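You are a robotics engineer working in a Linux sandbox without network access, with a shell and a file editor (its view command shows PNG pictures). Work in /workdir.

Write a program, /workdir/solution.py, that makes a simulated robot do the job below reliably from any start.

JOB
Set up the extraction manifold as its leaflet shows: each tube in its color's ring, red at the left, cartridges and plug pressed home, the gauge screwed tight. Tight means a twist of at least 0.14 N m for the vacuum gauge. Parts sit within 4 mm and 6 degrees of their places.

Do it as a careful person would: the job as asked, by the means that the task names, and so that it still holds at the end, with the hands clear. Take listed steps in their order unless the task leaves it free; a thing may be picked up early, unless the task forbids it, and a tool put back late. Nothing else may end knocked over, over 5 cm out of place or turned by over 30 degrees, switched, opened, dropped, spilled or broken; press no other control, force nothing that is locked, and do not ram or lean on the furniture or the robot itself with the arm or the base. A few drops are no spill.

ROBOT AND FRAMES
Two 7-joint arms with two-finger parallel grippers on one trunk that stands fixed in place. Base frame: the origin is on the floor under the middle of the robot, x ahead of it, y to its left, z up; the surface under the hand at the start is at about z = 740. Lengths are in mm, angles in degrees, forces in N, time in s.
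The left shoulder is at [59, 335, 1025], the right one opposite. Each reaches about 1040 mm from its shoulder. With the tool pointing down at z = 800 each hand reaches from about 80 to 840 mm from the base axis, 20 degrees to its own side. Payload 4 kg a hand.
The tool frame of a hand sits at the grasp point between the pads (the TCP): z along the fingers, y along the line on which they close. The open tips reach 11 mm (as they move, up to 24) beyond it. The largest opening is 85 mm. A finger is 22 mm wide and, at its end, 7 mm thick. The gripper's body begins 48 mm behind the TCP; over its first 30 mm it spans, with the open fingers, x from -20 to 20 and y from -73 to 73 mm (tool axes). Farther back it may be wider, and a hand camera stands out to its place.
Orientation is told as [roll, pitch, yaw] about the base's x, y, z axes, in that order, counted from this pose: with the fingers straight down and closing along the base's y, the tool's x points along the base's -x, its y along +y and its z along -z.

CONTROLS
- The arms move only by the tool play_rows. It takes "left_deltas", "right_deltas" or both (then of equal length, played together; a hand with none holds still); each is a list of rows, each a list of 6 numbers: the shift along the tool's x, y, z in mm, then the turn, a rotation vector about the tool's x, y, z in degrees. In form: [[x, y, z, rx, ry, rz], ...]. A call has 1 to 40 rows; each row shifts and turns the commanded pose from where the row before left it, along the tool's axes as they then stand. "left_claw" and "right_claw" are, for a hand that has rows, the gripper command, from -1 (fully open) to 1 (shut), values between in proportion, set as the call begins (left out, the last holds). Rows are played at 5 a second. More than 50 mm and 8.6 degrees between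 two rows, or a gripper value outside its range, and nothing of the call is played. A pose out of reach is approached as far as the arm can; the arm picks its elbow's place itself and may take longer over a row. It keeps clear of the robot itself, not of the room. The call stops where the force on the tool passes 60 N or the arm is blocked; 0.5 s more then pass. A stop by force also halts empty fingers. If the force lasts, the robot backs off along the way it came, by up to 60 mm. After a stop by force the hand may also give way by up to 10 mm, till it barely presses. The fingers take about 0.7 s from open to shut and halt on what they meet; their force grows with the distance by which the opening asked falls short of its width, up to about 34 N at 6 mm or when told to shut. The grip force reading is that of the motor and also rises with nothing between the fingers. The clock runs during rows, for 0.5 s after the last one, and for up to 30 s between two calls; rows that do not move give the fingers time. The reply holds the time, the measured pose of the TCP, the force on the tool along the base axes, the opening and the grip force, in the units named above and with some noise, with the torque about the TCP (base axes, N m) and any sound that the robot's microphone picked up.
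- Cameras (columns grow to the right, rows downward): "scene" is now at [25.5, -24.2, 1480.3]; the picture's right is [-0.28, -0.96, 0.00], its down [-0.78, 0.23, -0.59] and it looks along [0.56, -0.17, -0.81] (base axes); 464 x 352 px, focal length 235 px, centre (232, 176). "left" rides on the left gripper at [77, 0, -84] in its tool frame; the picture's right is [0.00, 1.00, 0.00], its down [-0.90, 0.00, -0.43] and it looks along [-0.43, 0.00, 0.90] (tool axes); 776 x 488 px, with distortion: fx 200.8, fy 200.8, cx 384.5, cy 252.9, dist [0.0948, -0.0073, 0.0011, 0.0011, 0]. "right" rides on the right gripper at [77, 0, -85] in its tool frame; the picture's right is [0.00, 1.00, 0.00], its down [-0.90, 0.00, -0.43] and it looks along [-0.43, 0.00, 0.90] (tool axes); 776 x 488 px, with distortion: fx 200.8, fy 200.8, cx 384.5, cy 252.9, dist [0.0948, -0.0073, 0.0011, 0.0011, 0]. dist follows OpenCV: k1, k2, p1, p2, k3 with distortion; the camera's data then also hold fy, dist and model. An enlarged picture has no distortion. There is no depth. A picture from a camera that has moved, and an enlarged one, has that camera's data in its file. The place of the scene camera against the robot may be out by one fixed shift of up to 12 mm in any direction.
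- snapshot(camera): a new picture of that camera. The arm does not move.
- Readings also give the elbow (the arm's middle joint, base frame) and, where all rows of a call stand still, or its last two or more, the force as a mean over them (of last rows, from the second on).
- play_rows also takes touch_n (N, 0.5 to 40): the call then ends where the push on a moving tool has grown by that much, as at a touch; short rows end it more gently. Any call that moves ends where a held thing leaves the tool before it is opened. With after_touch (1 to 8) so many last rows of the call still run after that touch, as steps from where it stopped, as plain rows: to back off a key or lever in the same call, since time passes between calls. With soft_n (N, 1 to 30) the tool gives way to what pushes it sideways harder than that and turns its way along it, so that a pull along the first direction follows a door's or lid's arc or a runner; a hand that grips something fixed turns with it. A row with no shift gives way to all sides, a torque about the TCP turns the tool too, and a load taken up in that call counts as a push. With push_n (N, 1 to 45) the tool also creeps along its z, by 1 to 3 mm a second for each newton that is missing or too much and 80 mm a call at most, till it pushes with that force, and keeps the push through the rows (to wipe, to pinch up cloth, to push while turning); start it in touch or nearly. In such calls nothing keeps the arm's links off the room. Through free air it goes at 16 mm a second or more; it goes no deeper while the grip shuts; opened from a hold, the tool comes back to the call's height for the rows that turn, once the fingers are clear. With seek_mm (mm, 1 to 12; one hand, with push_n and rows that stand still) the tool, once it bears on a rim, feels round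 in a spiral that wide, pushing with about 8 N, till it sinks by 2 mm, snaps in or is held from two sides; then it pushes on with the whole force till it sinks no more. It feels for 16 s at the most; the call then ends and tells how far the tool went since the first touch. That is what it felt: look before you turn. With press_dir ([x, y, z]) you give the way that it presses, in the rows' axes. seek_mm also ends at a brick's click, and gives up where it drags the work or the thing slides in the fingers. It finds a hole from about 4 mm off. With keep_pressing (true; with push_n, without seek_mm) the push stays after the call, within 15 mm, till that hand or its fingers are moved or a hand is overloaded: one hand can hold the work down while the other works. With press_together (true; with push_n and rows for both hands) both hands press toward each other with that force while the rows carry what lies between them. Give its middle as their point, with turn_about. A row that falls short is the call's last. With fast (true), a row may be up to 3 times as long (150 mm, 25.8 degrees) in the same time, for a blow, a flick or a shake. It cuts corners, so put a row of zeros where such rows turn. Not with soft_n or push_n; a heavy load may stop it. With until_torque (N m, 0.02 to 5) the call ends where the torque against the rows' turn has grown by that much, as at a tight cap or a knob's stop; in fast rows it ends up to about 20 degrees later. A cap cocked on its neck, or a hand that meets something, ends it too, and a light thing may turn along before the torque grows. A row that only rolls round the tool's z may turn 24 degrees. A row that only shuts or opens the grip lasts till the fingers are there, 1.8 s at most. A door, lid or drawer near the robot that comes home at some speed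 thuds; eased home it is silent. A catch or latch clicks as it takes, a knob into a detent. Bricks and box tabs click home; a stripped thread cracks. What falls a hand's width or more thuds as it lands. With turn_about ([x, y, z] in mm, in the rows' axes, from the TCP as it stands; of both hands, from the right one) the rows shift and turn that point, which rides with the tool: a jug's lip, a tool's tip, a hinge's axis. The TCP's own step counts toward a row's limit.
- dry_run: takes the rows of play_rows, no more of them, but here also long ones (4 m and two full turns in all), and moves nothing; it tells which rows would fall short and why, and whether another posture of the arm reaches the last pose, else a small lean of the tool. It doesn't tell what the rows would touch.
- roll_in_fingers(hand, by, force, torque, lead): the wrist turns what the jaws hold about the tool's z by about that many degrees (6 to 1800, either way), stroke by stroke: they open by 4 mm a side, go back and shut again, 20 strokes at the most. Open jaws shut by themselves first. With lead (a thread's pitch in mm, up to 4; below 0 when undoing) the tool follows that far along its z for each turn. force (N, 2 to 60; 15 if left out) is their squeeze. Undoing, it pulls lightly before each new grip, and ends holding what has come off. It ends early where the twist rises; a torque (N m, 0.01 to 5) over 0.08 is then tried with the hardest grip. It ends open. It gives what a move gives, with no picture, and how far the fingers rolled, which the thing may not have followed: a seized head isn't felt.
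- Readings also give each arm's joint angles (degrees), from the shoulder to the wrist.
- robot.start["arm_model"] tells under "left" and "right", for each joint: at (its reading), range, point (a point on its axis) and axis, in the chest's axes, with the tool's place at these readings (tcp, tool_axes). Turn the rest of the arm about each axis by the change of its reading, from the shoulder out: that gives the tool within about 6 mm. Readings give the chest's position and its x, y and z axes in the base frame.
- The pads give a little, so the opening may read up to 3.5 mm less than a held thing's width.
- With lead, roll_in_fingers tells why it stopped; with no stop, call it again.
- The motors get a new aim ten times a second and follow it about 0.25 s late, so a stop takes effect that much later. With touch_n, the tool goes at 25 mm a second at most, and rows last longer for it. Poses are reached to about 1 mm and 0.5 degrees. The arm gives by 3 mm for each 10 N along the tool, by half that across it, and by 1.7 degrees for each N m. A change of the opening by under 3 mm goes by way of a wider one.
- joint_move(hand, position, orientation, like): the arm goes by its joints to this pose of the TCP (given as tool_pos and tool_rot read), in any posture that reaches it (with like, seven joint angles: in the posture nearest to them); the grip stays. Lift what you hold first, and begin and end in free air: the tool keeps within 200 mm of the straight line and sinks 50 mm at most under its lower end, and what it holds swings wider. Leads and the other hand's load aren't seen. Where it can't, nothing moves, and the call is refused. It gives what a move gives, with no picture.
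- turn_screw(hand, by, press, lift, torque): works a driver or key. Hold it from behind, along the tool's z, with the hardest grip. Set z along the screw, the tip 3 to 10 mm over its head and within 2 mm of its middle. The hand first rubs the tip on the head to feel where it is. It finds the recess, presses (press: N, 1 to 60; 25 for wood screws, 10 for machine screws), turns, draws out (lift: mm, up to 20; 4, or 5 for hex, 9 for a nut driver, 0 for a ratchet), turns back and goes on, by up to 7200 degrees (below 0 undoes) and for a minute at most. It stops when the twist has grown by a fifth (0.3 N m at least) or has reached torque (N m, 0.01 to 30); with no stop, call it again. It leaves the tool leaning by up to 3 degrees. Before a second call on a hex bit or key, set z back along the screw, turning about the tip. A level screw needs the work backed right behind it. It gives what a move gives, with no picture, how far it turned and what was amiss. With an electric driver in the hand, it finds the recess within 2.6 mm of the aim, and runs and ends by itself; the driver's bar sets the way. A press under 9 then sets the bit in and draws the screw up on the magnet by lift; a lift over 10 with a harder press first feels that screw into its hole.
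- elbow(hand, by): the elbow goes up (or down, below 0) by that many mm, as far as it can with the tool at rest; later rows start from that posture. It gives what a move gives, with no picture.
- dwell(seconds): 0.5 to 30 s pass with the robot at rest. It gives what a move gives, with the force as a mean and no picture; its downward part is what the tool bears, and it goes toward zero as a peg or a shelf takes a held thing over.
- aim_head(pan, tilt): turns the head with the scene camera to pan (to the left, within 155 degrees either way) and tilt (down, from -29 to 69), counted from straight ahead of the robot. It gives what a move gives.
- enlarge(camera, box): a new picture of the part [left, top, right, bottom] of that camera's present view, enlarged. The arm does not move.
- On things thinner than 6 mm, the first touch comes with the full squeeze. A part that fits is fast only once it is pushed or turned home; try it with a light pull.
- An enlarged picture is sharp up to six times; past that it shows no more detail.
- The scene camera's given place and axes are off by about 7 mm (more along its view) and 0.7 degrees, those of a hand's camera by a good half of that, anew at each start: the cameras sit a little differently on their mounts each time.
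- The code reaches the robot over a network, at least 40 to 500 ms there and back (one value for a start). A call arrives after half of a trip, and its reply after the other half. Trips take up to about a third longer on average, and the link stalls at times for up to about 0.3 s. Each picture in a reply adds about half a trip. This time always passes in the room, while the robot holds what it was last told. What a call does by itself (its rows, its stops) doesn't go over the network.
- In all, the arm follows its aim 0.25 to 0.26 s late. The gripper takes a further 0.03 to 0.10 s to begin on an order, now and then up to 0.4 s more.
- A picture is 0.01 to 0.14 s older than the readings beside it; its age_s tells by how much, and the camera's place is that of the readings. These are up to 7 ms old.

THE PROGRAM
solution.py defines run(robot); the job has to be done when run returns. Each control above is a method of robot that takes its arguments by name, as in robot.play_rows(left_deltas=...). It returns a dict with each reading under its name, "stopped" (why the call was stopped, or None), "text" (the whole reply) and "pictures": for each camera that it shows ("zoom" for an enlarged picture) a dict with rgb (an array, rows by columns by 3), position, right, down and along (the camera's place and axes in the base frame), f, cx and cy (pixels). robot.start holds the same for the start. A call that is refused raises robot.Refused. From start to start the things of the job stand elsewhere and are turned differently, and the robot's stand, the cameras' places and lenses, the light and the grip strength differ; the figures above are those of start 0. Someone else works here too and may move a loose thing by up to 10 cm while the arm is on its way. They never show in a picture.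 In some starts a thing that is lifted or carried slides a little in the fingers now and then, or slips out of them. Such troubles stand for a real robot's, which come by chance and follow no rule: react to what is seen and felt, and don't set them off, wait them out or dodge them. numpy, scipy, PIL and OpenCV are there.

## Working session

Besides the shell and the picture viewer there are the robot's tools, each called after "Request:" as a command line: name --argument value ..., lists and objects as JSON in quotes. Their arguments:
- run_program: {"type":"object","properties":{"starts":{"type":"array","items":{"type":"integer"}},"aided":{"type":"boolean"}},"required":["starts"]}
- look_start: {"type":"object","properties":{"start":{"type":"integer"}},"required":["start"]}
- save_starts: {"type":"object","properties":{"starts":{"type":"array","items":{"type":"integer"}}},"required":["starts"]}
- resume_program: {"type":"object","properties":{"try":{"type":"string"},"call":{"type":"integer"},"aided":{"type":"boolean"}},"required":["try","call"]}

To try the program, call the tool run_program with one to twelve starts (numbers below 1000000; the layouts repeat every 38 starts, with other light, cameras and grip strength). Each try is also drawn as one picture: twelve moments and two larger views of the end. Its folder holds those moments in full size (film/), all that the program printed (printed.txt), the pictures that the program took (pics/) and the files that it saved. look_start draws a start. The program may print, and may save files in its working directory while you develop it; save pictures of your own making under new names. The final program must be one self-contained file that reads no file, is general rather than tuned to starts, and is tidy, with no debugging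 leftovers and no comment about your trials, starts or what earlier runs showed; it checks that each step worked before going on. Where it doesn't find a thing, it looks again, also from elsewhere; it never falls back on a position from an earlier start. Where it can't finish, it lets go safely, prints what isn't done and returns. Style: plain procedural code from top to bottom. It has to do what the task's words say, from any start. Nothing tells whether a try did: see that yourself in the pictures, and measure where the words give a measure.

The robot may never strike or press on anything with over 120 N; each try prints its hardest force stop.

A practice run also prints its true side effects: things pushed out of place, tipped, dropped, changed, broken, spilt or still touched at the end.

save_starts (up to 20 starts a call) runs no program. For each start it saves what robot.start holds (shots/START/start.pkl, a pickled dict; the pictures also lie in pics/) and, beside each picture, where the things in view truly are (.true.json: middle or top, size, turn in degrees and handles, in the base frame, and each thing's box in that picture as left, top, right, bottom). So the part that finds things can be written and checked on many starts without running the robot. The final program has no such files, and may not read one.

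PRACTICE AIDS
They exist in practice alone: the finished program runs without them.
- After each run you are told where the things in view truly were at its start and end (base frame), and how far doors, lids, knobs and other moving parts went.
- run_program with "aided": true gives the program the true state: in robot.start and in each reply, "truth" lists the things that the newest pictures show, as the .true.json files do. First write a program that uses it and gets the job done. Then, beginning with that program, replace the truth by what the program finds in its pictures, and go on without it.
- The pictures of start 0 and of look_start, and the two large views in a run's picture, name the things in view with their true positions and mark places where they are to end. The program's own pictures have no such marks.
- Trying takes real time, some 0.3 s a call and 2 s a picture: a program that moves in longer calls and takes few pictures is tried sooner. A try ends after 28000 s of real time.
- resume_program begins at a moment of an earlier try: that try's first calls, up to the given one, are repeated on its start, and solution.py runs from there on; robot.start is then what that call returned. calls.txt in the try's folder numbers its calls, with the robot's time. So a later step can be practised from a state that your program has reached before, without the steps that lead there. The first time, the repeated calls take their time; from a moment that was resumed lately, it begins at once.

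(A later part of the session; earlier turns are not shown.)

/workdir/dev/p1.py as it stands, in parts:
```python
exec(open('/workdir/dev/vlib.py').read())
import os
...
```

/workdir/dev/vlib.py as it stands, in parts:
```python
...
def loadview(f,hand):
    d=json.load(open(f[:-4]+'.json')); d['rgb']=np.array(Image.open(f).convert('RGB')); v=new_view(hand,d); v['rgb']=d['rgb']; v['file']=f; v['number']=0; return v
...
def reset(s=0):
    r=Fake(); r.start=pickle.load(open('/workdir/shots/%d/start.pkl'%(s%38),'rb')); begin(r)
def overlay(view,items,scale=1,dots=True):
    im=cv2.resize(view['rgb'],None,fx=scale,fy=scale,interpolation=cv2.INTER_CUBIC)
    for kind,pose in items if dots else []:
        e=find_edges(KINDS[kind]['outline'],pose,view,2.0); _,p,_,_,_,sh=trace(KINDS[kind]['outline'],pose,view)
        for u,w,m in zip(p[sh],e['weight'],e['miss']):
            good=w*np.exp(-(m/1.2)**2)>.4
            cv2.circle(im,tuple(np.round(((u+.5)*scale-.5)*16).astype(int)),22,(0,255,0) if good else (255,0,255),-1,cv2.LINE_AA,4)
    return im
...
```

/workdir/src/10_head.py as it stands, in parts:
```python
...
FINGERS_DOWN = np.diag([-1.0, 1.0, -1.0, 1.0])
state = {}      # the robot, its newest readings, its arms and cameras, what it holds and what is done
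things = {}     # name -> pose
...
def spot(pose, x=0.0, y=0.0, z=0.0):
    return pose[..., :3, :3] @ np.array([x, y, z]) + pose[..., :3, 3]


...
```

```bash
cd /workdir && ls runs runs/018_start22 && grep -v -e '^  [a-z]' -e refresh -e ' route ' runs/018_start22/log.txt | cut -c1-190 | head -150
```

```text
runs:
003_start0
004_start0
005_start0
006_start0
006_start12
006_start15
006_start16
006_start17
006_start26
006_start29
006_start3
006_start30
006_start33
006_start6
006_start8
007_start7
008_start7
009_start7
010_start7
011_start7
012_start7
013_start7
014_start7
015_start7
016_start7
017_start12
017_start15
017_start17
017_start22
017_start26
017_start27
017_start3
017_start30
017_start6
017_start8
018_start22
018_start27
018_start3

runs/018_start22:
calls.txt
dumps.pkl
film
film.png
log.txt
pics
printed.txt
solution.py
[18 46] red tube [(np.float64(1.06), array([626.,  23., 796.])), (np.float64(1.04), array([626.,  22., 796.])), (np.float64(1.03), array([626.,  22., 796.])), (np.float64(1.03), array([626.,
[18 46] yellow tube [(np.float64(1.09), array([539.,  14., 796.])), (np.float64(0.67), array([ 577., -218.,  779.])), (np.float64(0.66), array([ 570., -214.,  788.])), (np.float64(0.65), arr
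[18 46] green tube [(np.float64(0.99), array([670.,  27., 796.])), (np.float64(0.97), array([670.,  27., 796.])), (np.float64(0.96), array([ 632., -535.,  786.])), (np.float64(0.94), array([
[18 46] blue tube [(np.float64(1.03), array([583.,  18., 796.])), (np.float64(0.98), array([582.,  18., 796.])), (np.float64(0.97), array([582.,  18., 796.])), (np.float64(0.92), array([583.
[18 46] cartridge [(np.float64(1.04), array([591., -28., 795.])), (np.float64(1.03), array([ 475., -103.,  750.])), (np.float64(0.96), array([ 683., -138.,  750.])), (np.float64(0.91), array
[18 46] plug [(np.float64(1.12), array([ 741., -164.,  760.])), (np.float64(1.11), array([ 741., -164.,  760.])), (np.float64(1.11), array([ 741., -164.,  760.])), (np.float64(1.11), array([
[18 46] gauge [(np.float64(0.87), array([719.,  32., 776.])), (np.float64(0.86), array([720.,  32., 776.])), (np.float64(0.82), array([720.,  32., 776.])), (np.float64(0.73), array([720.,  3
[18 46] survey 0 missing [] 
[18 46] PICK rack right cost 2.8 w 24.0 tilt 8 part [ 613.5 -528.8  740. ] grip [  78.3   -0.   -81.9  -12.6   -0.  -179.6]
[22 66] track rack 1.07 0.91 [ 0.4 -0.2  0. ] 22
[24 71] at rack [-2.3 -1.3  0.6  0.3  0.1  0.2] [ 0.1 -0.1 -0.1]
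[25 72] grip 23.9 20.4 [ 0.2  0.1 -0.1]
[26 74] put cost inf
[26 74] put cost 3.3
[30 82] held rack [1. 1. 1. 1.] [ 0.1  0.2 -0.8 -0.1 -3.3  0.1] 30
[30 82] SETBACK the rack has slid in the fingers
[30 82] put cost inf
[30 82] put cost 3.5
[34 88] held rack [1. 1. 1. 1.] [ 0.3  0.2 -0.2 -0.1 -0.2  0.1] 34
[37 95]   ! [] stopped in row 11 (right hand): the force on the tool changed by as much as was asked; the commanded pose now 
[37 95] lowered 1.1 off [0.9 1.5] [0.1 0.3 0.7]
[40 98] PICK rack right cost 3.3 w 24.0 tilt 8 part [420. 120. 740.] grip [  78.3   -0.   -81.9  -12.6   -0.  -179.6]
[43 100] track rack 1.08 0.91 [0.5 0.9 0. ] 43
[45 105] at rack [-1.   0.3  1.5  0.1 -0.2  0. ] [-0.7 -0.3  0. ]
[46 106] grip 23.8 19.7 [-0.7 -1.1  1.4]
[47 108] put cost 3.2
[51 115] held rack [1. 1. 1. 1.] [-0.1  0.5  0.6 -0.2  0.9 -0.1] 51
[51 115] track tank 1.11 0.43 [0.4 0.5 0. ] 51
[54 124]   ! [] stopped in row 18 (right hand): the force on the tool changed by as much as was asked; the commanded pose now 
[54 124] lowered -0.2 off [ 1.7 -0.6] [-0.5  0.6  0.1]
[58 128] confirm rack 1.06 0.90 [ 2.2 -0.7  0.1  0.   0.   0.2] 58
[58 128] PICK red tube right cost 2.6 w 16.0 tilt 10 part [626.1  22.6 745. ] grip [  2.    0.5 -81.6   1.3  -9.9  15. ]
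[62 139] track red tube 1.32 1.00 [-1.4  0.1  0. ] 62
[64 144] at red tube [-1.   0.6 -1.8  0.   0.1  0. ] [ 0.7 -0.6 -0.3]
[65 145] grip 14.7 19.7 [-0.8  0.9  0.4]
[66 147] put cost 1.5
[70 156] held red tube [1.4 1.4 1.4 1.3] [-0.4  0.3  0.7  0.   0.3 -0. ] 70
[70 156] track rack 1.09 0.84 [-0.4  0.1 -0. ] 70
[73 163]   ! [] stopped in row 9 (right hand): the force on the tool changed by as much as was asked; the commanded pose now l
[73 163] lowered 40.0 off [0.2 2.9] [ 0.2 -0.2 -1.1]
[76 170]   ! [] stopped in row 18 (right hand): the force on the tool changed by as much as was asked; the commanded pose now 
[76 170] lowered -0.5 off [-1.   0.6] [0.1 0.3 0.6]
[80 173] confirm red tube 1.16 1.00 [-1.5 -1.3 -0.8  0.3  0.7 -0. ] 80
[80 173] PICK yellow tube right cost 1.7 w 16.0 tilt 0 part [538.7  13.8 744.8] grip [  0.    0.  -81.2   0.    0.    0. ]
[83 183] track yellow tube 1.29 1.00 [-1.7 -0.2  0. ] 83
[85 188] at yellow tube [ 0.2  0.9 -0.1 -0.2 -0.1 -0.1] [-0.2  1.   0. ]
[86 189] grip 15.9 19.5 [ 0.3 -0.2 -0.5]
[87 191] put cost 0.7
[91 196] held yellow tube [1.1 1.1 1.  0.4] [-0.8  0.   0.8 -0.  -0.5 -0. ] 91
[91 196] track rack 1.02 0.73 [-0.3  1.1 -0. ] 91
[94 205]   ! [] stopped in row 18 (right hand): the force on the tool changed by as much as was asked; the commanded pose now 
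[94 205] lowered -1.0 off [0.4 0.1] [ 0.  -0.7  1. ]
[98 209] confirm yellow tube 0.98 1.00 [-0.4  0.7 -0.1  0.9  0.4  0. ] 98
[98 209] PICK green tube right cost 1.9 w 16.0 tilt 10 part [669.7  26.8 745.1] grip [  2.8   0.  -81.5   0.  -10.    0. ]
[102 215] track green tube 1.36 1.00 [-1.7  0.4  0. ] 102
[104 220] at green tube [ 2.9 -1.1  0.1  0.3 -0.2  0. ] [-0.9  0.2  0.2]
[106 223] SETBACK the way to the green tube is blocked
[124 271] survey 0 missing [] 
[124 271] PICK green tube right cost 2.0 w 16.0 tilt 10 part [669.5  26.9 745.5] grip [  0.   -4.1 -80.9  -7.9  -7.9 -89.8]
[130 285] track green tube 1.35 1.00 [-0.5 -1.4 -0. ] 130
[132 290] at green tube [-0.4  0.2  0.5  0.  -0.3  0. ] [-0.4  0.3  0. ]
[133 291] grip 16.1 20.0 [ 0.7 -0.5  0.1]
[134 293] put cost 0.9
[138 300] held green tube [1.1 0.8 1.  1.2] [-1.   0.2  1.6 -0.  -0.3 -0. ] 138
[138 300] track rack 0.97 1.00 [ 1.2 -0.2  0. ] 138
[141 307]   ! [] stopped in row 9 (right hand): the force on the tool changed by as much as was asked; the commanded pose now l
[141 307] lowered 38.6 off [1. 1.] [-1.1 -0.3 -0.6]
[144 311]   ! [] stopped in row 10 (right hand): the force on the tool changed by as much as was asked; the commanded pose now 
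[144 311] lowered 37.6 off [-0.4  1.3] [-0.1 -0.5  0.3]
[145 314] SETBACK the green tube does not go in
[145 314] put cost 0.9
[147 316] held green tube [1.  1.1 1.1 0.9] [-0.4  0.1  0.8  0.  -0.2 -0. ] 147
[147 316] track rack 0.97 1.00 [ 0.1 -0.3 -0. ] 147
[150 325]   ! [] stopped in row 18 (right hand): the force on the tool changed by as much as was asked; the commanded pose now 
[150 325] lowered -1.7 off [-2.9  0.3] [-0.3  0.7 -0.4]
[154 329] confirm green tube 1.11 1.00 [ 0.2  0.3  1.5  0.2 -1.2 -0. ] 154
[154 329] PICK blue tube right cost 2.2 w 16.0 tilt 10 part [582.1  18.4 745.4] grip [  0.    2.1 -81.6   7.9  -7.9  89.8]
[158 338] track blue tube 1.28 1.00 [-0.3  0.5  0. ] 158
[160 343] at blue tube [-1.6  1.8 -0.4  0.1 -0.   0.2] [0.7 0.6 0.2]
[161 344] grip 15.7 20.5 [-0.4 -0.5  0.7]
[162 346] put cost 1.1
[166 352] held blue tube [1.2 1.2 1.1 1.1] [ 0.3  0.2 -0.   0.1  0.4 -0. ] 166
[166 352] track rack 0.83 0.84 [-1.1  0.5  0. ] 166
[169 361]   ! [] stopped in row 16 (right hand): the force on the tool changed by as much as was asked; the commanded pose now 
[169 361] lowered 0.4 off [-0.2  0.5] [-0.4  0.  -0.5]
[173 365] confirm blue tube 1.06 1.00 [-1.1 -0.6  2.9 -0.5 -0.  -0. ] 173
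[173 365] PICK lid right cost 0.7 w 26.0 tilt 0 part [ 712.1 -292.9  740. ] grip [   0.     0.   -53.5   -0.     0.  -180. ]
[177 371] track lid 1.10 0.84 [-0.2 -0.3  0. ] 177
[179 376] at lid [-0.1  0.8  0.  -0.1 -0.1 -0.3] [-0.2 -1.4  0.3]
[180 377] grip 26.3 19.5 [-0.9  0.8  0.2]
[181 379] put cost 0.6
[185 386] held lid [0.8 0.7 0.8 0.7] [ 0.2  0.3  0.  -0.1 -0.2  0.1] 185
[185 386] track tank 1.09 0.44 [0.2 0.5 0. ] 185
[188 393]   ! [] stopped in row 12 (right hand): the force on the tool changed by as much as was asked; the commanded pose now 
[188 393] lowered 4.2 off [-0.4 -1.1] [ 0.7  1.8 -0.8]
[189 395] SETBACK the lid does not go in
[189 395] put cost 0.7
[193 399] held lid [0.8 0.8 0.7 0.8] [ 0.2 -0.2  0.4  0.1 -0.  -0.1] 193
[193 399] track tank 1.10 0.44 [-0.  -0.1  0. ] 193
[196 406]   ! [] stopped in row 14 (right hand): the force on the tool changed by as much as was asked; the commanded pose now 
[196 406] lowered 1.7 off [ 0.4 -0.9] [ 0.4  1.8 -0.8]
[200 410] confirm lid 1.11 0.85 [-0.3 -1.2  0.5  0.  -0.1  0.1] 200
[200 410] PICK cartridge 1 right cost 2.2 w 15.6 tilt 41 part [591.3 -27.5 744.3] grip [ -9.5   9.5 -63.3  46.7 -19.3 128.3]
[204 420] track cartridge 1 1.12 1.00 [-1.  -1.5  0. ] 204
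[206 424] at cartridge 1 [ 0.5  1.5 -0.7 -0.   0.1 -0.3] [-0.6  0.6 -0.1]
[207 425] grip 15.2 20.0 [-0.8  0.8  0. ]
[208 428] put cost 0.2
[211 432] held cartridge [0.9 0.8 0.9 0.9] [ 0.8  0.  -1.1 -0.  -0.4  0. ] 211
[211 432] track lid 1.12 0.93 [ 0.1 -0.8 -0. ] 211
[214 440]   ! [] stopped in row 9 (right hand): the force on the tool changed by as much as was asked; the commanded pose now l
[214 440] lowered 8.6 off [-1.1  0.2] [ 0.9 -1.   0.6]
[215 442]   ! ['heard: snap'] 
[215 442] pressed 13 {} [ 506.7 -215.8  923.8] [ 1.1 -2.3 11.9] 
[216 443] eased 0.0 [ 0.2 -2.4  9.2]
[220 447] confirm cartridge 1 1.09 1.00 [-0.6  0.5  0.1  0.9  0.8  0. ] 220
[220 447] PICK cartridge 3 right cost 3.1 w 15.6 tilt 27 part [665.3 -90.  747.9] grip [ 18.2   0.  -65.7   0.  -60.   -0. ]
[224 460] track cartridge 3 1.40 1.00 [-0.  -0.1  0. ] 224
[226 466] at cartridge 3 [-0.5 -0.1  0.1  0.1  0.   0.1] [-0.3  0.4 -0.9]
[227 466] grip 15.3 19.4 [-0.1  0.2 -0.4]
[228 469] put cost 0.6
[233 477] held cartridge [1.3 1.2 1.2 1.2] [ 0.9  0.1 -0.8  0.   1.2 -0. ] 233
[233 477] track lid 0.86 0.64 [-1.6  2.7 -0. ] 233
[236 484]   ! [] stopped in row 8 (right hand): the force on the tool changed by as much as was asked; the commanded pose now l
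[236 484] lowered 7.4 off [ 1.2 -1. ] [-0.3 -0.1 -0.8]
[237 486]   ! ['heard: snap'] 
[237 486] pressed 13 {} [ 418.4 -199.1  926.4] [-1.9 -0.3 13.1] 
[238 487] eased 0.0 [-0.9 -0.2  8. ]
[242 491] confirm cartridge 3 1.27 1.00 [-0.1 -0.7 -0.3 -0.6  0.1 -0. ] 242
[242 491] PICK cartridge 2 right cost 4.4 w 15.6 tilt 17 part [ 525.8 -106.4  747.5] grip [ 20.   -5.4 -58.9 -10.5 -79.5 -12.5]
[246 500] track cartridge 2 1.58 1.00 [-0.1 -0.2  0. ] 246
[248 505] at cartridge 2 [ 0.9 -0.9  1.   0.   0.1 -0.2] [-0.7  0.2  0.9]
[249 506] grip 15.3 20.2 [ 0.6 -0.4  0.8]
[250 508] put cost 0.9
[255 518] held cartridge [0.9 1.  0.9 1. ] [ 2.4 -0.2  1.4  0.   2.4 -0. ] 255
[255 518] track lid 0.25 0.15 [ 1.3 -1.7 -0. ] 255
[258 525]   ! [] stopped in row 9 (right hand): the force on the tool changed by as much as was asked; the commanded pose now l
[258 525] lowered 8.6 off [1.8 0.8] [-0.1 -1.1  0.9]
[259 528] pressed 13 {} [ 386.9 -241.   922.3] [-1.3 -2.9  6.6] 
[260 528] eased 0.0 [-0.8  0.3 -0.3]
[261 530]   ! ['heard: snap'] stopped in row 8 (right hand): it sank and bears again, or is held from two sides; the commanded pose is now t
[261 530] pressed 16 {'seek_mm': 4} [ 387.4 -242.3  918.9] [ 0.1 -0.5 -0.6] t: 530.5
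left_tool_pos: [330.1, 480.0, 1080.2]
left_tool_rot: [-0.1, -0.1, -0.2]
left_force: [0.6, 0.1, 0.0]
left_mean force: [0.01, 0.06, 0.07]
left_torque: [0.02, 0.0, -0.03]
left_gripper_width: 85.
[262 531] eased 0.0 [1.  0.8 1. ]
[266 535] confirm cartridge 2 0.79 1.00 [ 0.2 -0.9 -0.3  0.6 -0.1 -0. ] 266
[266 535] PICK cartridge 4 right cost 8.5 w 22.0 tilt 41 part [713.   -1.5 752.7] grip [ 16.1   0.  -87.2  -0.  -50.    0. ]
```

```bash
cd /workdir && grep -v -e '^  [a-z]' -e refresh -e ' route ' -e np.float64 runs/018_start22/log.txt | cut -c1-150 | sed -n '143,230p'; ls runs/018_start22/pics | wc -l
```

```text
[266 535] PICK cartridge 4 right cost 8.5 w 22.0 tilt 41 part [713.   -1.5 752.7] grip [ 16.1   0.  -87.2  -0.  -50.    0. ]
[272 551] track cartridge 4 1.42 1.00 [ 0.1 -0.2  0. ] 272
[274 556] at cartridge 4 [ 0.5 -0.9  0.2 -0.2  0.  -0. ] [ 0.3 -0.4  0.2]
[275 557] grip 20.8 19.7 [-0.5 -0.2 -0.1]
[276 560] put cost 3.8
[279 574]   ! ['heard: thud'] 
[280 574] held cartridge [0.3 0.6 0.5 0.6] [ -6.1   0.4  -8.4  -0.1 -24.    0. ] 280
[280 574] track lid 0.04 0.84 [-1.2  0.4  0. ] 280
[280 574] SETBACK the lid is not where it was
[289 604] survey 0 missing [] 
[289 604] put cost 2.3
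[292 614] held cartridge [0.4 0.4 0.4 0.5] [ 10.3  -0.2  -7.9   0.  -25.8  -0. ] 292
[292 614] track lid 0.20 0.92 [-0.2  3.7 -0. ] 292
[292 614] SETBACK the cartridge 4 has slid in the fingers
[292 614] put cost 0.8
[294 617] held cartridge [0.4 0.9 0.9 0.7] [-10.6   0.7  18.9  -0.1 -26.3   0. ] 294
[294 617] track lid 0.08 0.95 [ 1.8 -0.3 -0. ] 294
[294 617] SETBACK the cartridge 4 has slid in the fingers
[294 617] put cost 1.5
[296 621] held cartridge [0.8 0.8 0.9 0.7] [-1.   0.   0.9 -0.  -0.3 -0. ] 296
[296 621] track lid 0.06 0.87 [ 1.1 -0.5  0. ] 296
[299 630] lowered -3.4 off [-0.5 -1.9] [ 0.2  0.  -0.2]
[300 632] pressed 13 {} [ 454.8 -203.4  908.9] [-0.4 -0.7  0.2] 
[301 633] eased 0.5 [-0.3  0.4  0.7]
[302 645] pressed 16 {'seek_mm': 4} [ 461.8 -206.8  829.1] [ 0.5  0.2 -0.3] t: 644.8
left_tool_pos: [329.9, 479.8, 1079.9]
left_tool_rot: [0.1, 0.1, 0.0]
left_force: [-0.1, -0.4, 0.0]
left_mean force: [0.02, -0.03, 0.05]
left_torque: [0.03, 0.0, 0.0]
left_gripper_width: 85.4

[303 646] eased 0.0 [0.6 0.2 1.1]
[307 649] confirm cartridge 4 0.93 1.00 [-0.5 -0.1 -3.6  0.1 -0.1 -0. ] 307
[307 649] PICK plug right cost 3.1 w 16.0 tilt 10 part [ 741.4 -164.1  740.4] grip [  2.    0.5 -34.6   1.3  -9.9  15. ]
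[312 668] track plug 1.25 1.00 [-1.5  0.5  0. ] 312
[314 672] at plug [ 1.5 -1.1 -3.   0.  -0.   0. ] [ 0.   0.9 -0.9]
[316 675] SETBACK the way to the plug is blocked
[334 723] survey 0 missing [] 
[334 723] PICK plug right cost 3.0 w 16.0 tilt 10 part [ 741.4 -164.2  740. ] grip [  0.   -2.8 -34.5  -7.9  -7.9 -89.8]
[339 736] track plug 1.26 1.00 [-0.5 -1.   0. ] 339
[341 741] at plug [-1.2  1.   0.2  0.3 -0.   0.1] [-0.1  1.1  0.3]
[342 742] grip 16.2 19.3 [0.2 0.  0.2]
[343 744] put cost 2.2
[347 752] held plug [1.1 1.1 1.2 1.1] [ 0.4  0.3  0.7 -0.  -1.4  0. ] 347
[347 752] track tank 1.14 1.00 [ 0.5 -0.3 -0. ] 347
[350 758]   ! [] stopped in row 8 (right hand): the force on the tool changed by as much as was asked; the commanded pose now l
[350 758] lowered 8.7 off [-1.7 -0.2] [ 1.1 -0.1  1. ]
[351 760]   ! ['heard: snap'] 
[351 760] pressed 13 {} [ 574.9 -163.5  818.4] [ 2.  -2.2 13. ] 
[352 760] eased 0.0 [ 3.1 -1.5  8.7]
[356 764] confirm plug 1.19 1.00 [-0.2 -0.6  1.  -0.4  0.   0. ] 356
[356 764] PICK gauge right cost 2.2 w 40.0 tilt 20 part [719.   32.6 752.2] grip [  6.5   1.7 -41.3   2.6 -19.9  14.8]
[361 778] track gauge 1.30 1.00 [-1.2  0.5 -0. ] 361
[363 782] at gauge [ 1.3  1.5 -0.  -0.2  0.2 -0.1] [ 0.  -0.8  0. ]
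[364 784] grip 39.8 19.8 [ 0.4 -0.1  0.9]
[365 786] put cost 0.8
[369 797] held gauge [1.1 0.8 1.1 1.1] [-0.1  0.4  0.1  0.2 -0.2 -0.1] 369
[369 797] track tank 0.77 0.94 [ 0.2 -1.1  0. ] 369
[372 803]   ! [] stopped in row 7 (right hand): the force on the tool changed by as much as was asked; the commanded pose now l
[372 803] lowered 1.3 off [-0.9  0.3] [-0.8 -1.2 -0.5]
[376 807] confirm gauge 0.98 1.00 [ 0.  -0.5  0.1 -0.2 -0.  -0. ] 376
[376 807] STROKES cost 3.1 right 60 tilt 8
[379 812] track gauge 1.13 1.00 [-0.1  0.9 -0. ] 379
[381 816] at gauge [-1.8  0.8  0.9  0.2  0.2 -0.1] [-0.1  0.5  0.1]
[382 818] grip 39.4 19.1 [-2.9  1.6  2.4]
[386 826] grip 39.1 19.4 [-0.3  0.3  0.1]
[390 834] grip 39.0 19.6 [-2.1  1.3  2.4]
[394 842] grip 39.4 20.0 [-2.8  1.6  1.6]
[398 850] grip 39.1 20.1 [-2.7  2.1  2.5]
[402 858] grip 39.5 19.3 [-2.8  3.6  0.4]
[406 866] grip 39.3 19.4 [-2.3  2.8  0.6]
[410 875] grip 39.4 19.7 [-4.1  4.2  3. ]
[414 883] grip 39.3 19.5 [-4.   3.8  2.1]
[418 891] grip 39.4 19.6 [-4.8  6.2  2.6]
[422 900] grip 39.4 20.1 [-5.6  6.2  3.1]
[426 908] grip 39.1 19.3 [-1.4  2.7 -0.1]
[430 917] grip 39.1 19.8 [-2.8  3.1  2.1]
[434 925] grip 39.2 20.0 [-3.4  4.3  2.3]
[438 933] grip 39.3 19.8 [-5.7  6.   1.7]
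[442 941] grip 39.1 19.7 [-6.2  7.7  2. ]
[446 949] grip 39.2 19.7 [-4.7  6.1  2.1]
[450 958] grip 39.1 19.8 [-7.4  7.   3.2]
[454 966] grip 39.2 20.3 [-6.   6.9  3.3]
[458 974] grip 39.2 19.8 [-4.7  6.2  3.1]
[462 983] grip 39.2 20.1 [-4.7  6.6  2.2]
[466 990] grip 39.5 20.5 [-5.3  6.6  4. ]
[467 992]   ! [] stopped in row 3 (right hand): the torque grew by the amount asked; the commanded pose is now the measured one
156
```

```bash
cd /workdir && grep -v -e '^  [a-z]' -e refresh -e ' route ' -e np.float64 -e 'put cost' -e 'the force on the tool changed' -e '^left_' runs/018_start27/log.txt | cut -c1-130 | awk '/green tube/{f=1} f' | head -170
```

```text
[74 173] PICK green tube right cost 2.2 w 16.0 tilt 20 part [650.1 148.1 745.1] grip [  1.1  -4.  -81.  -13.1 -17.  -74.2]
[78 189] track green tube 1.33 1.00 [-1.8 -0.5  0. ] 78
[80 193] at green tube [-0.1 -0.5 -0.5 -0.1 -0.  -0.3] [ 0.2 -0.1  0.1]
[81 195] grip 15.4 34.0 [-1.3  0.5  0.7]
[86 205] held green tube [1.1 1.2 1.1 1. ] [-7.4  0.2 15.  -0.   9.9 -0. ] 86
[86 205] track rack 0.98 0.95 [ 0.5 -0.7  0. ] 86
[86 205] SETBACK the green tube has slid in the fingers
[90 212] held green tube [1.3 1.3 1.3 1.3] [ 0.7 -0.1 -1.2  0.   0.3  0. ] 90
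[90 212] track rack 0.76 1.00 [-0.1  0.5  0. ] 90
[93 221] lowered -2.0 off [1.  0.3] [-0.3 -0.9  0.2]
[97 224] confirm green tube 0.39 1.00 [ 0.6 -0.   4.8 -0.1 -0.4 -0. ] 97
[97 224] PICK blue tube right cost 2.3 w 16.0 tilt 10 part [562.  148.6 745.3] grip [  -0.5   -2.   -81.6   -9.2   -7.  -104.7]
[101 236] track blue tube 1.36 1.00 [-1.2 -1.1 -0. ] 101
[103 240] at blue tube [ 0.9  0.3 -0.3 -0.3 -0.1  0.1] [-0.2 -0.9 -0.4]
[104 241] grip 15.9 33.8 [-0.3  0.3  0. ]
[109 252] held blue tube [1.2 1.2 1.1 1.2] [-0.1 -0.1  0.1  0.1  0.4 -0. ] 109
[109 252] track rack 0.98 0.78 [0.3 2.7 0. ] 109
[112 261] lowered -0.0 off [0.7 0.4] [-0.6 -0.2  0.8]
[116 264] confirm blue tube 1.13 1.00 [ 1.  -0.6 -1.  -0.5 -0.5 -0. ] 116
[116 264] PICK lid right cost 0.8 w 26.0 tilt 0 part [665.5 -89.8 740.1] grip [  -0.     0.   -53.5    0.     0.  -180. ]
[120 272] track lid 1.06 0.84 [-0.4  0.4 -0. ] 120
[122 276] at lid [-0.5  0.6 -0.7 -0.3  0.3  0.1] [ 1.  -0.2  0.1]
[123 277] grip 25.9 33.2 [ 0.1 -0.3  0.2]
[128 286] held lid [0.7 0.8 0.7 0.8] [ 0.1 -0.1  0.3 -0.1 -0.   0. ] 128
[128 286] track tank 0.87 0.61 [0.2 0.2 0. ] 128
[131 294] lowered 0.7 off [ 0.3 -0.1] [-0.1 -0.2 -0.9]
[135 297] confirm lid 1.01 0.84 [ 0.1 -0.   0.5  0.4  0.1  0.2] 135
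[135 297] PICK cartridge 2 right cost 2.3 w 15.6 tilt 41 part [649.3 102.3 744.8] grip [  -3.5  -13.   -63.3  -36.5  -28.  -100.2]
[139 308] track cartridge 2 1.16 1.00 [-0.7  0.9  0. ] 139
[141 313] at cartridge 2 [ 0.7 -0.5  0.6 -0.1  0.   0. ] [-0.2 -0.2  0.9]
[142 314] grip 15.5 34.0 [-0.6 -0.2  0.5]
[146 321] held cartridge [1. 1. 1. 1.] [ 0.   0.1  0.3  0.2 -1.4 -0.1] 146
[146 321] track lid 0.93 0.89 [-0.5 -0.3  0.1] 146
[149 328] lowered 8.5 off [0.7 0.1] [-0.1  0.8 -0.1]
[150 330]   ! ['heard: snap'] 
[150 330] pressed 13 {} [ 495.9 -107.5  924.5] [-1.1  0.3 12.4] 
[151 330] eased 0.1 [-1.   0.1  7.1]
[155 335] confirm cartridge 2 1.10 1.00 [-0.  -0.2 -0.1  0.4 -0.2  0. ] 155
[155 335] PICK cartridge 3 right cost 2.3 w 15.6 tilt 38 part [584.8  95.2 744.4] grip [  6.7  11.7 -63.3  20.9 -36.2  57.5]
[161 351] track cartridge 3 1.10 1.00 [-1.   0.9  0. ] 161
[163 356] at cartridge 3 [ 0.7  0.1 -0.2  0.1 -0.1 -0.1] [-0.1  0.4 -0.2]
[164 357] grip 15.4 33.7 [-0.7 -0.2  0. ]
[168 364] held cartridge [1.2 1.1 1.1 1.2] [ 1.7  0.1 -1.3  0.  -0.8 -0. ] 168
[168 364] track lid 0.91 0.92 [ 1.5 -0.2  0. ] 168
[171 371] lowered 8.3 off [0.1 0.4] [-0.4 -0.1  0.6]
[172 373]   ! ['heard: snap'] 
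[172 373] pressed 13 {} [ 409.1 -109.5  923.3] [-3.   0.1 12.8] 
[173 374] eased 0.2 [-2.8  0.5  7.4]
[177 378] confirm cartridge 3 1.15 1.00 [-1.1 -0.3  1.1 -0.5  0.9 -0. ] 177
[177 378] PICK cartridge 4 right cost 3.4 w 15.6 tilt 37 part [433.7  -3.9 746.8] grip [ 18.    0.  -66.4  -0.  -50.   -0. ]
[181 390] track cartridge 4 1.50 1.00 [-1.6 -0.3  0. ] 181
[183 394] at cartridge 4 [-0.2 -0.7  1.1  0.   0.1 -0. ] [-0.1 -0.2 -0.6]
[184 396] grip 15.5 33.5 [ 0.2  0.  -0.9]
[190 406] held cartridge [1.  0.8 0.9 1. ] [ 1.6  0.2  0.6 -0.1  0.8  0.1] 190
[190 406] track lid 0.76 0.86 [-0.1 -0.8 -0. ] 190
[193 414] lowered 7.2 off [0.4 0.4] [0.5 0.3 0.6]
[194 416]   ! ['heard: snap'] 
[194 416] pressed 13 {} [ 534.6 -100.7  927.7] [-2.2 -0.4 12.3] 
[195 417] eased 0.0 [-1.4 -0.7  8.1]
[199 421] confirm cartridge 4 1.09 1.00 [-1.1  1.2  0.4  0.7  0.7  0. ] 199
[199 421] PICK cartridge 1 right cost 4.0 w 15.6 tilt 38 part [656.5  37.2 747.4] grip [ 18.    0.  -66.4  -0.  -50.   -0. ]
[205 432] track cartridge 1 1.53 1.00 [-1.4 -0.2 -0. ] 205
[207 437] at cartridge 1 [-0.  -0.1  0.5 -0.3 -0.  -0.1] [ 0.5 -0.3  0.5]
[208 438] grip 15.6 34.0 [ 0.1 -0.1  0.7]
[214 450] held cartridge [1. 1. 1. 1.] [ 1.9 -0.2  0.3  0.1 -0.3 -0.1] 214
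[214 450] track lid 0.68 0.84 [-0.3 -0.3  0. ] 214
[214 450] SETBACK the lid is not where it was
[223 479] survey 0 missing [] 
[226 487] held cartridge [0.9 0.9 0.9 0.8] [-0.2  0.2  0.4 -0.   0.1 -0. ] 226
[226 487] track lid 0.67 0.84 [-0.4 -0.2 -0. ] 226
[229 494] lowered 7.6 off [ 0.  -0.1] [ 0.3 -0.2 -0.5]
[230 496]   ! ['heard: snap'] 
[230 496] pressed 13 {} [ 458.6 -127.6  928.2] [ 0.3 -0.7 13.2] 
[231 497] eased 0.0 [ 0.  -0.1  9. ]
[235 501] confirm cartridge 1 1.14 1.00 [ 0.1 -0.5  0.1 -0.8 -0.3  0. ] 235
[235 501] PICK plug left cost 3.3 w 16.0 tilt 10 part [735.7  15.  740.3] grip [  4.5   0.  -36.4   0.  -10.    0. ]
[240 522] track plug 1.13 1.00 [-0.7 -0.3  0. ] 240
[242 527] at plug [-0.2 -1.4  0.5 -0.   0.1 -0.1] [ 0.9 -0.9 -0.4]
[243 528] grip 15.9 33.5 [-0.4  0.7  0.2]
[248 536] held plug [1.1 1.1 1.1 1.1] [-0.2  0.1 -1.7 -0.   0.2 -0. ] 248
[248 536] track tank 1.00 1.00 [ 0.6 -0.3  0. ] 248
[251 541] lowered 6.3 off [-0.3  0.1] [-0.6  0.7  0.5]
[252 544]   ! ['heard: snap'] 
[252 544] pressed 13 {} [ 346.8 -168.3  818.4] [-4.1  5.4 12.3] 
[253 544] eased 0.0 [-3.7  3.   8.7]
[257 548] confirm plug 1.12 1.00 [-0.4  0.   1.5  0.4  0.2  0. ] 257
[257 548] PICK gauge left cost 1.9 w 40.0 tilt 10 part [706.3 167.4 745.5] grip [  0.9  -3.3 -42.2  -6.5  -8.5 -74.8]
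[262 557] track gauge 1.22 1.00 [-0.5  1.1 -0. ] 262
[264 562] at gauge [-0.  -0.3  1.1  0.   0.2  0. ] [0.7 0.5 0.3]
[265 563] grip 39.7 33.9 [ 0.6 -0.9  0.4]
[270 571] held gauge [1.2 1.2 1.2 1.2] [ 0.5  0.2 -1.3  0.   1.7 -0. ] 270
[270 571] track tank 0.68 0.86 [ 0.4  0.8 -0. ] 270
[270 571] SETBACK the tank is not where it was
[281 603] survey 0 missing [] 
[285 614] held gauge [1.3 1.3 1.3 1.1] [-0.1 -0.1 -0.2  0.  -0.  -0. ] 285
[285 614] track tank 0.69 0.86 [0.1 0.3 0. ] 285
[288 620] lowered 1.7 off [-0.3 -0.3] [-1.6 -0.3  0.7]
[291 624] lowered 5.6 off [0.1 0. ] [-0.5  0.3  0.3]
[294 628] lowered 4.2 off [-0.8  0.2] [-0.9  1.2 -1. ]
[297 631] lowered 5.9 off [ 0.5 -0.4] [-0.6  0.2  0.1]
[300 635] lowered 1.8 off [0.5 0.3] [-0.7  0.7 -0.6]
[303 638] lowered 6.1 off [-0.1 -0.9] [0.5 0.5 0.7]
[306 642] lowered 5.9 off [ 0.  -0.8] [ 0.2 -0.7  0.8]
[308 645] SETBACK the gauge does not go in
[312 648] held gauge [1.2 1.2 1.2 0.9] [ 0.3 -0.1  0.2  0.   1.8 -0. ] 312
[312 648] track tank 0.71 0.87 [0.7 1.4 0. ] 312
[315 655] lowered 4.1 off [-0.4 -0.6] [0.4 0.8 0.2]
[318 658] lowered 1.7 off [0.4 0.4] [-1.3 -0.4 -0.3]
[321 662] lowered 4.9 off [-0.5  0.1] [0.  0.1 0.5]
[324 666] lowered 6.0 off [0.4 0.1] [0.  0.4 0.5]
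[327 669] lowered 1.8 off [-0.6 -0.1] [0.  0.5 0.3]
[330 673] lowered 5.9 off [ 0.3 -0.2] [-1.  -0.9  0.4]
[333 677] lowered 5.9 off [-0.3 -0.5] [0.4 0.1 1. ]
[335 680] SETBACK the gauge does not go in
[339 684] held gauge [1.2 1.2 1.2 1.2] [ 0.   0.2  0.5 -0.   1.8  0. ] 339
[339 684] track tank 0.67 0.87 [ 0.2  2.8 -0. ] 339
[342 690] lowered 5.4 off [ 1.2 -0.4] [-1.1  0.9  0.7]
[345 694] lowered 3.7 off [-0.3  1. ] [0.3 1.  0.1]
[348 697] lowered 5.6 off [ 0.7 -0.4] [-0.5  0.6  0.3]
[351 700] lowered 5.4 off [-0.  -0.4] [-0.5 -0.1  0. ]
[354 704] lowered 3.5 off [-1.2  0.4] [0.1 0.9 0.8]
[357 708] lowered 4.1 off [0.7 0.7] [0.1 1.5 0.4]
[360 712] lowered 5.4 off [-0.6  0.2] [ 0.1  1.1 -0.7]
[362 715] SETBACK the gauge does not go in
[366 719] held gauge [1.2 1.3 1.2 1.1] [ 0.1 -0.2 -0.6  0.  -0.2 -0. ] 366
[366 719] track tank 0.73 0.87 [-0.   1.1  0. ] 366
[369 725] lowered 2.7 off [-0.8 -0.1] [-2.5 -1.  -0.3]
[372 729] lowered 1.8 off [0.3 0.2] [ 0.2  1.1 -0.4]
[375 733] lowered 4.4 off [-1.3  0.2] [-0.4  0.5 -0.5]
[378 736] lowered 6.2 off [ 0.6 -0.5] [-0.7 -0.4  0. ]
[381 740] lowered 1.9 off [-0.7 -0.8] [-0.1  0.1 -0.7]
[384 744] lowered 5.1 off [0.3 0.7] [ 0.4  0.7 -0.3]
[387 747] lowered 5.8 off [-0.8  0.1] [-1.   0.   0.1]
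[389 750] SETBACK the gauge does not go in
[391 752] held gauge [1.3 1.2 1.3 0.9] [ 0.   0.3  0.4  0.   1.3 -0. ] 391
[391 752] track tank 0.72 0.87 [ 0.2  1.2 -0. ] 391
[394 758] lowered 1.7 off [-1.3 -0.1] [-1.2  0.2 -0.2]
[397 762] lowered 4.4 off [-0.2 -0.6] [-0.2 -0.2 -0.9]
[400 766] lowered 2.9 off [-1.9 -0. ] [-1.6  0.9 -1.1]
[403 769] lowered 4.7 off [0.  0.4] [-0.4 -0.2 -0.2]
[406 773] lowered 2.1 off [-0.3  0.1] [-0.7 -0.1 -0.1]
[409 777] lowered 6.1 off [-0.2 -0.4] [-0.4  0.5  0.7]
[412 780] lowered 6.3 off [ 0.4 -0.3] [0.1 0.5 0.9]
[414 784] SETBACK the gauge does not go in
[418 787] held gauge [1.2 1.1 1.2 1.2] [ 0.6  0.   0.6 -0.   1.2  0. ] 418
[418 787] track tank 0.38 1.00 [ 0.3  0.2 -0. ] 418
[421 792] lowered 3.8 off [-0.7  0.3] [-0.4  0.4 -0.3]
[424 796] lowered 4.8 off [ 0.6 -0. ] [ 0.2  1.7 -0.2]
[427 800] lowered 5.6 off [-0.3 -0.4] [-0.3 -0.4  0.8]
[430 803] lowered 4.6 off [-1.   1.4] [-0.3  0.5 -0.2]
[433 807] lowered 3.6 off [0.3 0. ] [-1.2  0.3 -0.3]
[436 810] lowered 5.8 off [-0.6 -0.1] [0.6 0.5 0.3]
[439 814] lowered 5.7 off [ 0.9 -0.1] [-0.5  0.1  0.2]
[441 817] SETBACK the gauge does not go in
[445 821] held gauge [1.2 1.2 1.2 1.1] [-0.2  0.2 -0.1  0.   0.1 -0. ] 445
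[445 821] track tank 0.42 1.00 [ 0.9 -0.8 -0. ] 445
[448 826] lowered 4.7 off [-0.5  0.4] [-0.6  1.   0.2]
[451 830] lowered 1.9 off [0.2 2.4] [-0.1  1.8 -3.1]
[454 834] lowered 5.9 off [0.2 0.1] [-0.1  0.4  1.3]
[457 837] lowered 6.0 off [0.6 0. ] [ 0.3  0.4 -0.2]
[460 841] lowered 4.2 off [-0.2  0.2] [-3.   1.3 -0.2]
[463 845] lowered 4.7 off [0.6 0.8] [ 0.5  0.1 -0.3]
[466 848] lowered 6.2 off [-0.4  0.1] [ 0.4 -0.7 -0.1]
[468 851] SETBACK the gauge does not go in
[472 855] held gauge [1.2 1.1 0.9 1.1] [-0.1 -0.2  0.2 -0.1  0.9  0.1] 472
[472 855] track tank 0.69 1.00 [0.2 0.3 0. ] 472
[475 860] lowered 4.8 off [-0.2 -1. ] [-0.2  1.4 -0.5]
[478 864] lowered 4.4 off [-0.1  0.4] [-0.1  1.   0.7]
[481 868] lowered 6.0 off [1.1 0. ] [-0.3 -0.5  0.6]
[484 871] lowered 5.3 off [-0.4  1.1] [0.2 0.4 0.5]
```

```bash
cd /workdir && grep -n ' route ' runs/018_start22/log.txt | sed -n '25,50p' | cut -c1-100; sed -n '270,283p' runs/018_start22/calls.txt | cut -c1-330; cat dev/vlib.py; cat runs/018_start22/printed.txt | tail -30 | cut -c1-250
```

```text
111:[113 238] route 0 [0 0 0 0 0]
112:[115 242] route 0 [0 0 0 0 0]
113:[116 245] route 0 [0 0 0 0 0]
114:[118 254] route 0 [0 0 0 0 0]
115:[120 259] route 0 [0 0 0 0 0]
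116:[122 267] route 0 [0 0 0 0 0]
145:[124 271] route 0 [0 0 0 0 0]
146:[125 277] route 0 [0 0 0 0 0]
151:[134 293] route 0 [0 0 0 0 0]
160:[145 314] route -1 [0 0 0 0 0 0]
167:[154 329] route 0 [0 0 0 0 0]
172:[162 346] route 0 [0 0 0 0 0]
179:[173 365] route 0 [0 0 0 0 0]
184:[181 379] route 0 [0 0 0 0 0]
191:[189 395] route 0 [0 0 0 0 0]
198:[200 410] route 0 [0 0 0 0 0]
203:[208 428] route 0 [0 0 0 0 0]
213:[220 447] route 0 [0 0 0 0 0]
218:[228 469] route 2 [-12. -14.   0.   0.   0.]
228:[242 491] route 0 [0 0 0 0 0]
233:[250 508] route 3 [-38. -18. -19.   0.   0.]
251:[266 535] route 3 [-25. -16. -19.   0.   0.]
256:[276 560] route 2 [ -1. -10.   0.   0.   0.]
261:[280 574] route 0 [0 0 0 0 0]
262:[281 577] route 0 [0 0 0 0 0]
263:[283 586] route 0 [0 0 0 0 0]
270 550.2 s joint_move
271 551.2 s play_rows
272 551.3 s enlarge
273 553.9 s play_rows
274 555.9 s play_rows
275 557.1 s play_rows
276 560.1 s play_rows
277 562.3 s joint_move
278 572.7 s joint_move
279 574.2 s joint_move
280 574.3 s enlarge
281 577.2 s joint_move
282 586.3 s joint_move
283 586.4 s enlarge
import sys,glob,json,pickle,time
sys.path.insert(0,'/workdir')
from dev.truth import truth
from PIL import Image
for f in sorted(glob.glob('/workdir/src/*.py')): exec(compile(open(f).read(),f,'exec'))
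np.set_printoptions(suppress=True,precision=2,linewidth=200)
VERBOSE=[False]
def log(*a):
    if VERBOSE[0]: print(*a)
def loadview(f,hand):
    d=json.load(open(f[:-4]+'.json')); d['rgb']=np.array(Image.open(f).convert('RGB')); v=new_view(hand,d); v['rgb']=d['rgb']; v['file']=f; v['number']=0; return v
def survey_views(s): return [loadview(f,'right' if i<4 else 'left') for i,f in enumerate(sorted(glob.glob('/workdir/data/s%d/*.png'%s)))]
class Fake: pass
def reset(s=0):
    r=Fake(); r.start=pickle.load(open('/workdir/shots/%d/start.pkl'%(s%38),'rb')); begin(r)
def overlay(view,items,scale=1,dots=True):
    im=cv2.resize(view['rgb'],None,fx=scale,fy=scale,interpolation=cv2.INTER_CUBIC)
    for kind,pose in items if dots else []:
        e=find_edges(KINDS[kind]['outline'],pose,view,2.0); _,p,_,_,_,sh=trace(KINDS[kind]['outline'],pose,view)
        for u,w,m in zip(p[sh],e['weight'],e['miss']):
            good=w*np.exp(-(m/1.2)**2)>.4
            cv2.circle(im,tuple(np.round(((u+.5)*scale-.5)*16).astype(int)),22,(0,255,0) if good else (255,0,255),-1,cv2.LINE_AA,4)
    return im
def patch(view,items,centre,rad,size=260,dots=True):
    px,d,_=project(view,np.array(centre,float)); r=rad*view['f']/d; k=size/(2*r)
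    M=np.array([[k,0,size/2-k*px[0]],[0,k,size/2-k*px[1]]]); im=cv2.warpAffine(view['rgb'],M,(size,size),flags=cv2.INTER_CUBIC)
    for kind,pose in items if dots else []:
        e=find_edges(KINDS[kind]['outline'],pose,view,2.0); _,p,_,_,_,sh=trace(KINDS[kind]['outline'],pose,view)
        for u,w,m in zip(p[sh],e['weight'],e['miss']):
            good=w*np.exp(-(m/1.2)**2)>.4
            cv2.circle(im,tuple(np.round((M@np.r_[u,1])*16).astype(int)),20,(0,255,0) if good else (255,0,255),-1,cv2.LINE_AA,4)
    return im
STARTS=[3,6,8,12,15,17,22,26,27,30]
Trying again: the rack has slid in the fingers.
Trying again: the way to the green tube is blocked.
Trying again: the green tube does not go in.
Trying again: the lid does not go in.
Trying again: the lid is not where it was.
Trying again: the cartridge 4 has slid in the fingers.
Trying again: the cartridge 4 has slid in the fingers.
Trying again: the way to the plug is blocked.
The manifold is set up; the gauge is tight at 0.21 N m.
```

```bash
cd /workdir && export OMP_NUM_THREADS=1 && cat > dev/r1.py <<'EOF'
exec(open('/workdir/dev/vlib.py').read())
run=sys.argv[1]
D=pickle.load(open('/workdir/runs/%s/dumps.pkl'%run,'rb'))
reset(int(run.split('start')[1]))
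def load(n):
    d=[d for d in D if d['number']==n][0]
    things.clear(); things.update(d['things']); state.update(d['state']); return d
def pics(n):
    return [f for f in sorted(glob.glob('/workdir/runs/%s/pics/*.png'%run))]
def viewof(n):
    d=load(n); k=[x['number'] for x in D].index(n)
    fs=[f for f in sorted(glob.glob('/workdir/runs/%s/pics/*zoom*.png'%run))]
    v=loadview(fs[k],d['hand']); v['number']=n
    state['reply']=dict(state['reply']); 
    h=d['hand']; state['reply'][h+'_tool_pos']=spot(d['tool']); state['reply'][h+'_tool_rot']=Rotation.from_matrix((d['tool']@FINGERS_DOWN)[:3,:3]).as_euler('xyz',degrees=True); state['reply'][h+'_gripper_width']=d['opening']
    return v,d
EOF
ls runs/018_start22/pics | head -12; ls runs/018_start22/film; cat > /tmp/a.py <<'EOF'
exec(open('/workdir/dev/r1.py').read())
print(len(D))
ims=[]
for n in (272,280):
    v,d=viewof(n)
    print(n,d['tool'].round(2),state['grip'].round(2))
    ims.append(cv2.resize(overlay(v,[('lid',things['lid'])]),(700,440)))
Image.fromarray(np.hstack(ims)).save('/workdir/pics/a.png')
for k,p in things.items(): print(k,spot(p))
EOF
python /tmp/a.py 018_start22
```

```text
000_left.json
000_left.png
000_right.json
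000_right.png
000_scene.json
000_scene.png
004_zoom.json
004_zoom.png
007_zoom.json
007_zoom.png
009_zoom.json
009_zoom.png
00_0s.png
01_60s.png
02_86s.png
03_124s.png
04_183s.png
05_234s.png
06_336s.png
07_418s.png
08_577s.png
09_798s.png
10_886s.png
11_1029s.png
75
272 [[   0.43    0.82    0.38  638.4 ]
 [   0.62   -0.58    0.53 -107.1 ]
 [   0.65    0.     -0.76  817.  ]
 [   0.      0.      0.      1.  ]] [[-0.13 -0.03 -0.99 56.45]
 [-0.26  0.97  0.   -0.23]
 [ 0.96  0.26 -0.13 28.83]
 [ 0.    0.    0.    1.  ]]
280 [[   0.11   -0.98   -0.13  421.  ]
 [  -0.63   -0.18    0.76 -230.6 ]
 [  -0.77   -0.     -0.64 1036.5 ]
 [   0.      0.      0.      1.  ]] [[-0.64 -0.   -0.77 56.16]
 [ 0.    1.    0.   -0.  ]
 [ 0.77  0.   -0.64 68.33]
 [ 0.    0.    0.    1.  ]]
leaflet [ 822.07 -274.    744.5 ]
tank [ 444.99 -210.78  740.01]
holder [632.71  -1.16 739.89]
rack [ 446.71 -209.89  754.01]
lid [ 443.47 -210.16  816.97]
red tube [ 390.49 -219.27  758.  ]
yellow tube [ 427.97 -213.02  758.01]
green tube [ 465.45 -206.77  758.01]
blue tube [ 502.93 -200.52  758.02]
cartridge 1 [ 499.59 -200.16  860.46]
cartridge 2 [ 387.36 -220.17  860.47]
cartridge 3 [ 424.77 -213.5   860.47]
cartridge 4 [ 418.25 -214.13  949.65]
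plug [ 741.29 -164.05  740.15]
gauge [719.4   32.11 752.12]
```

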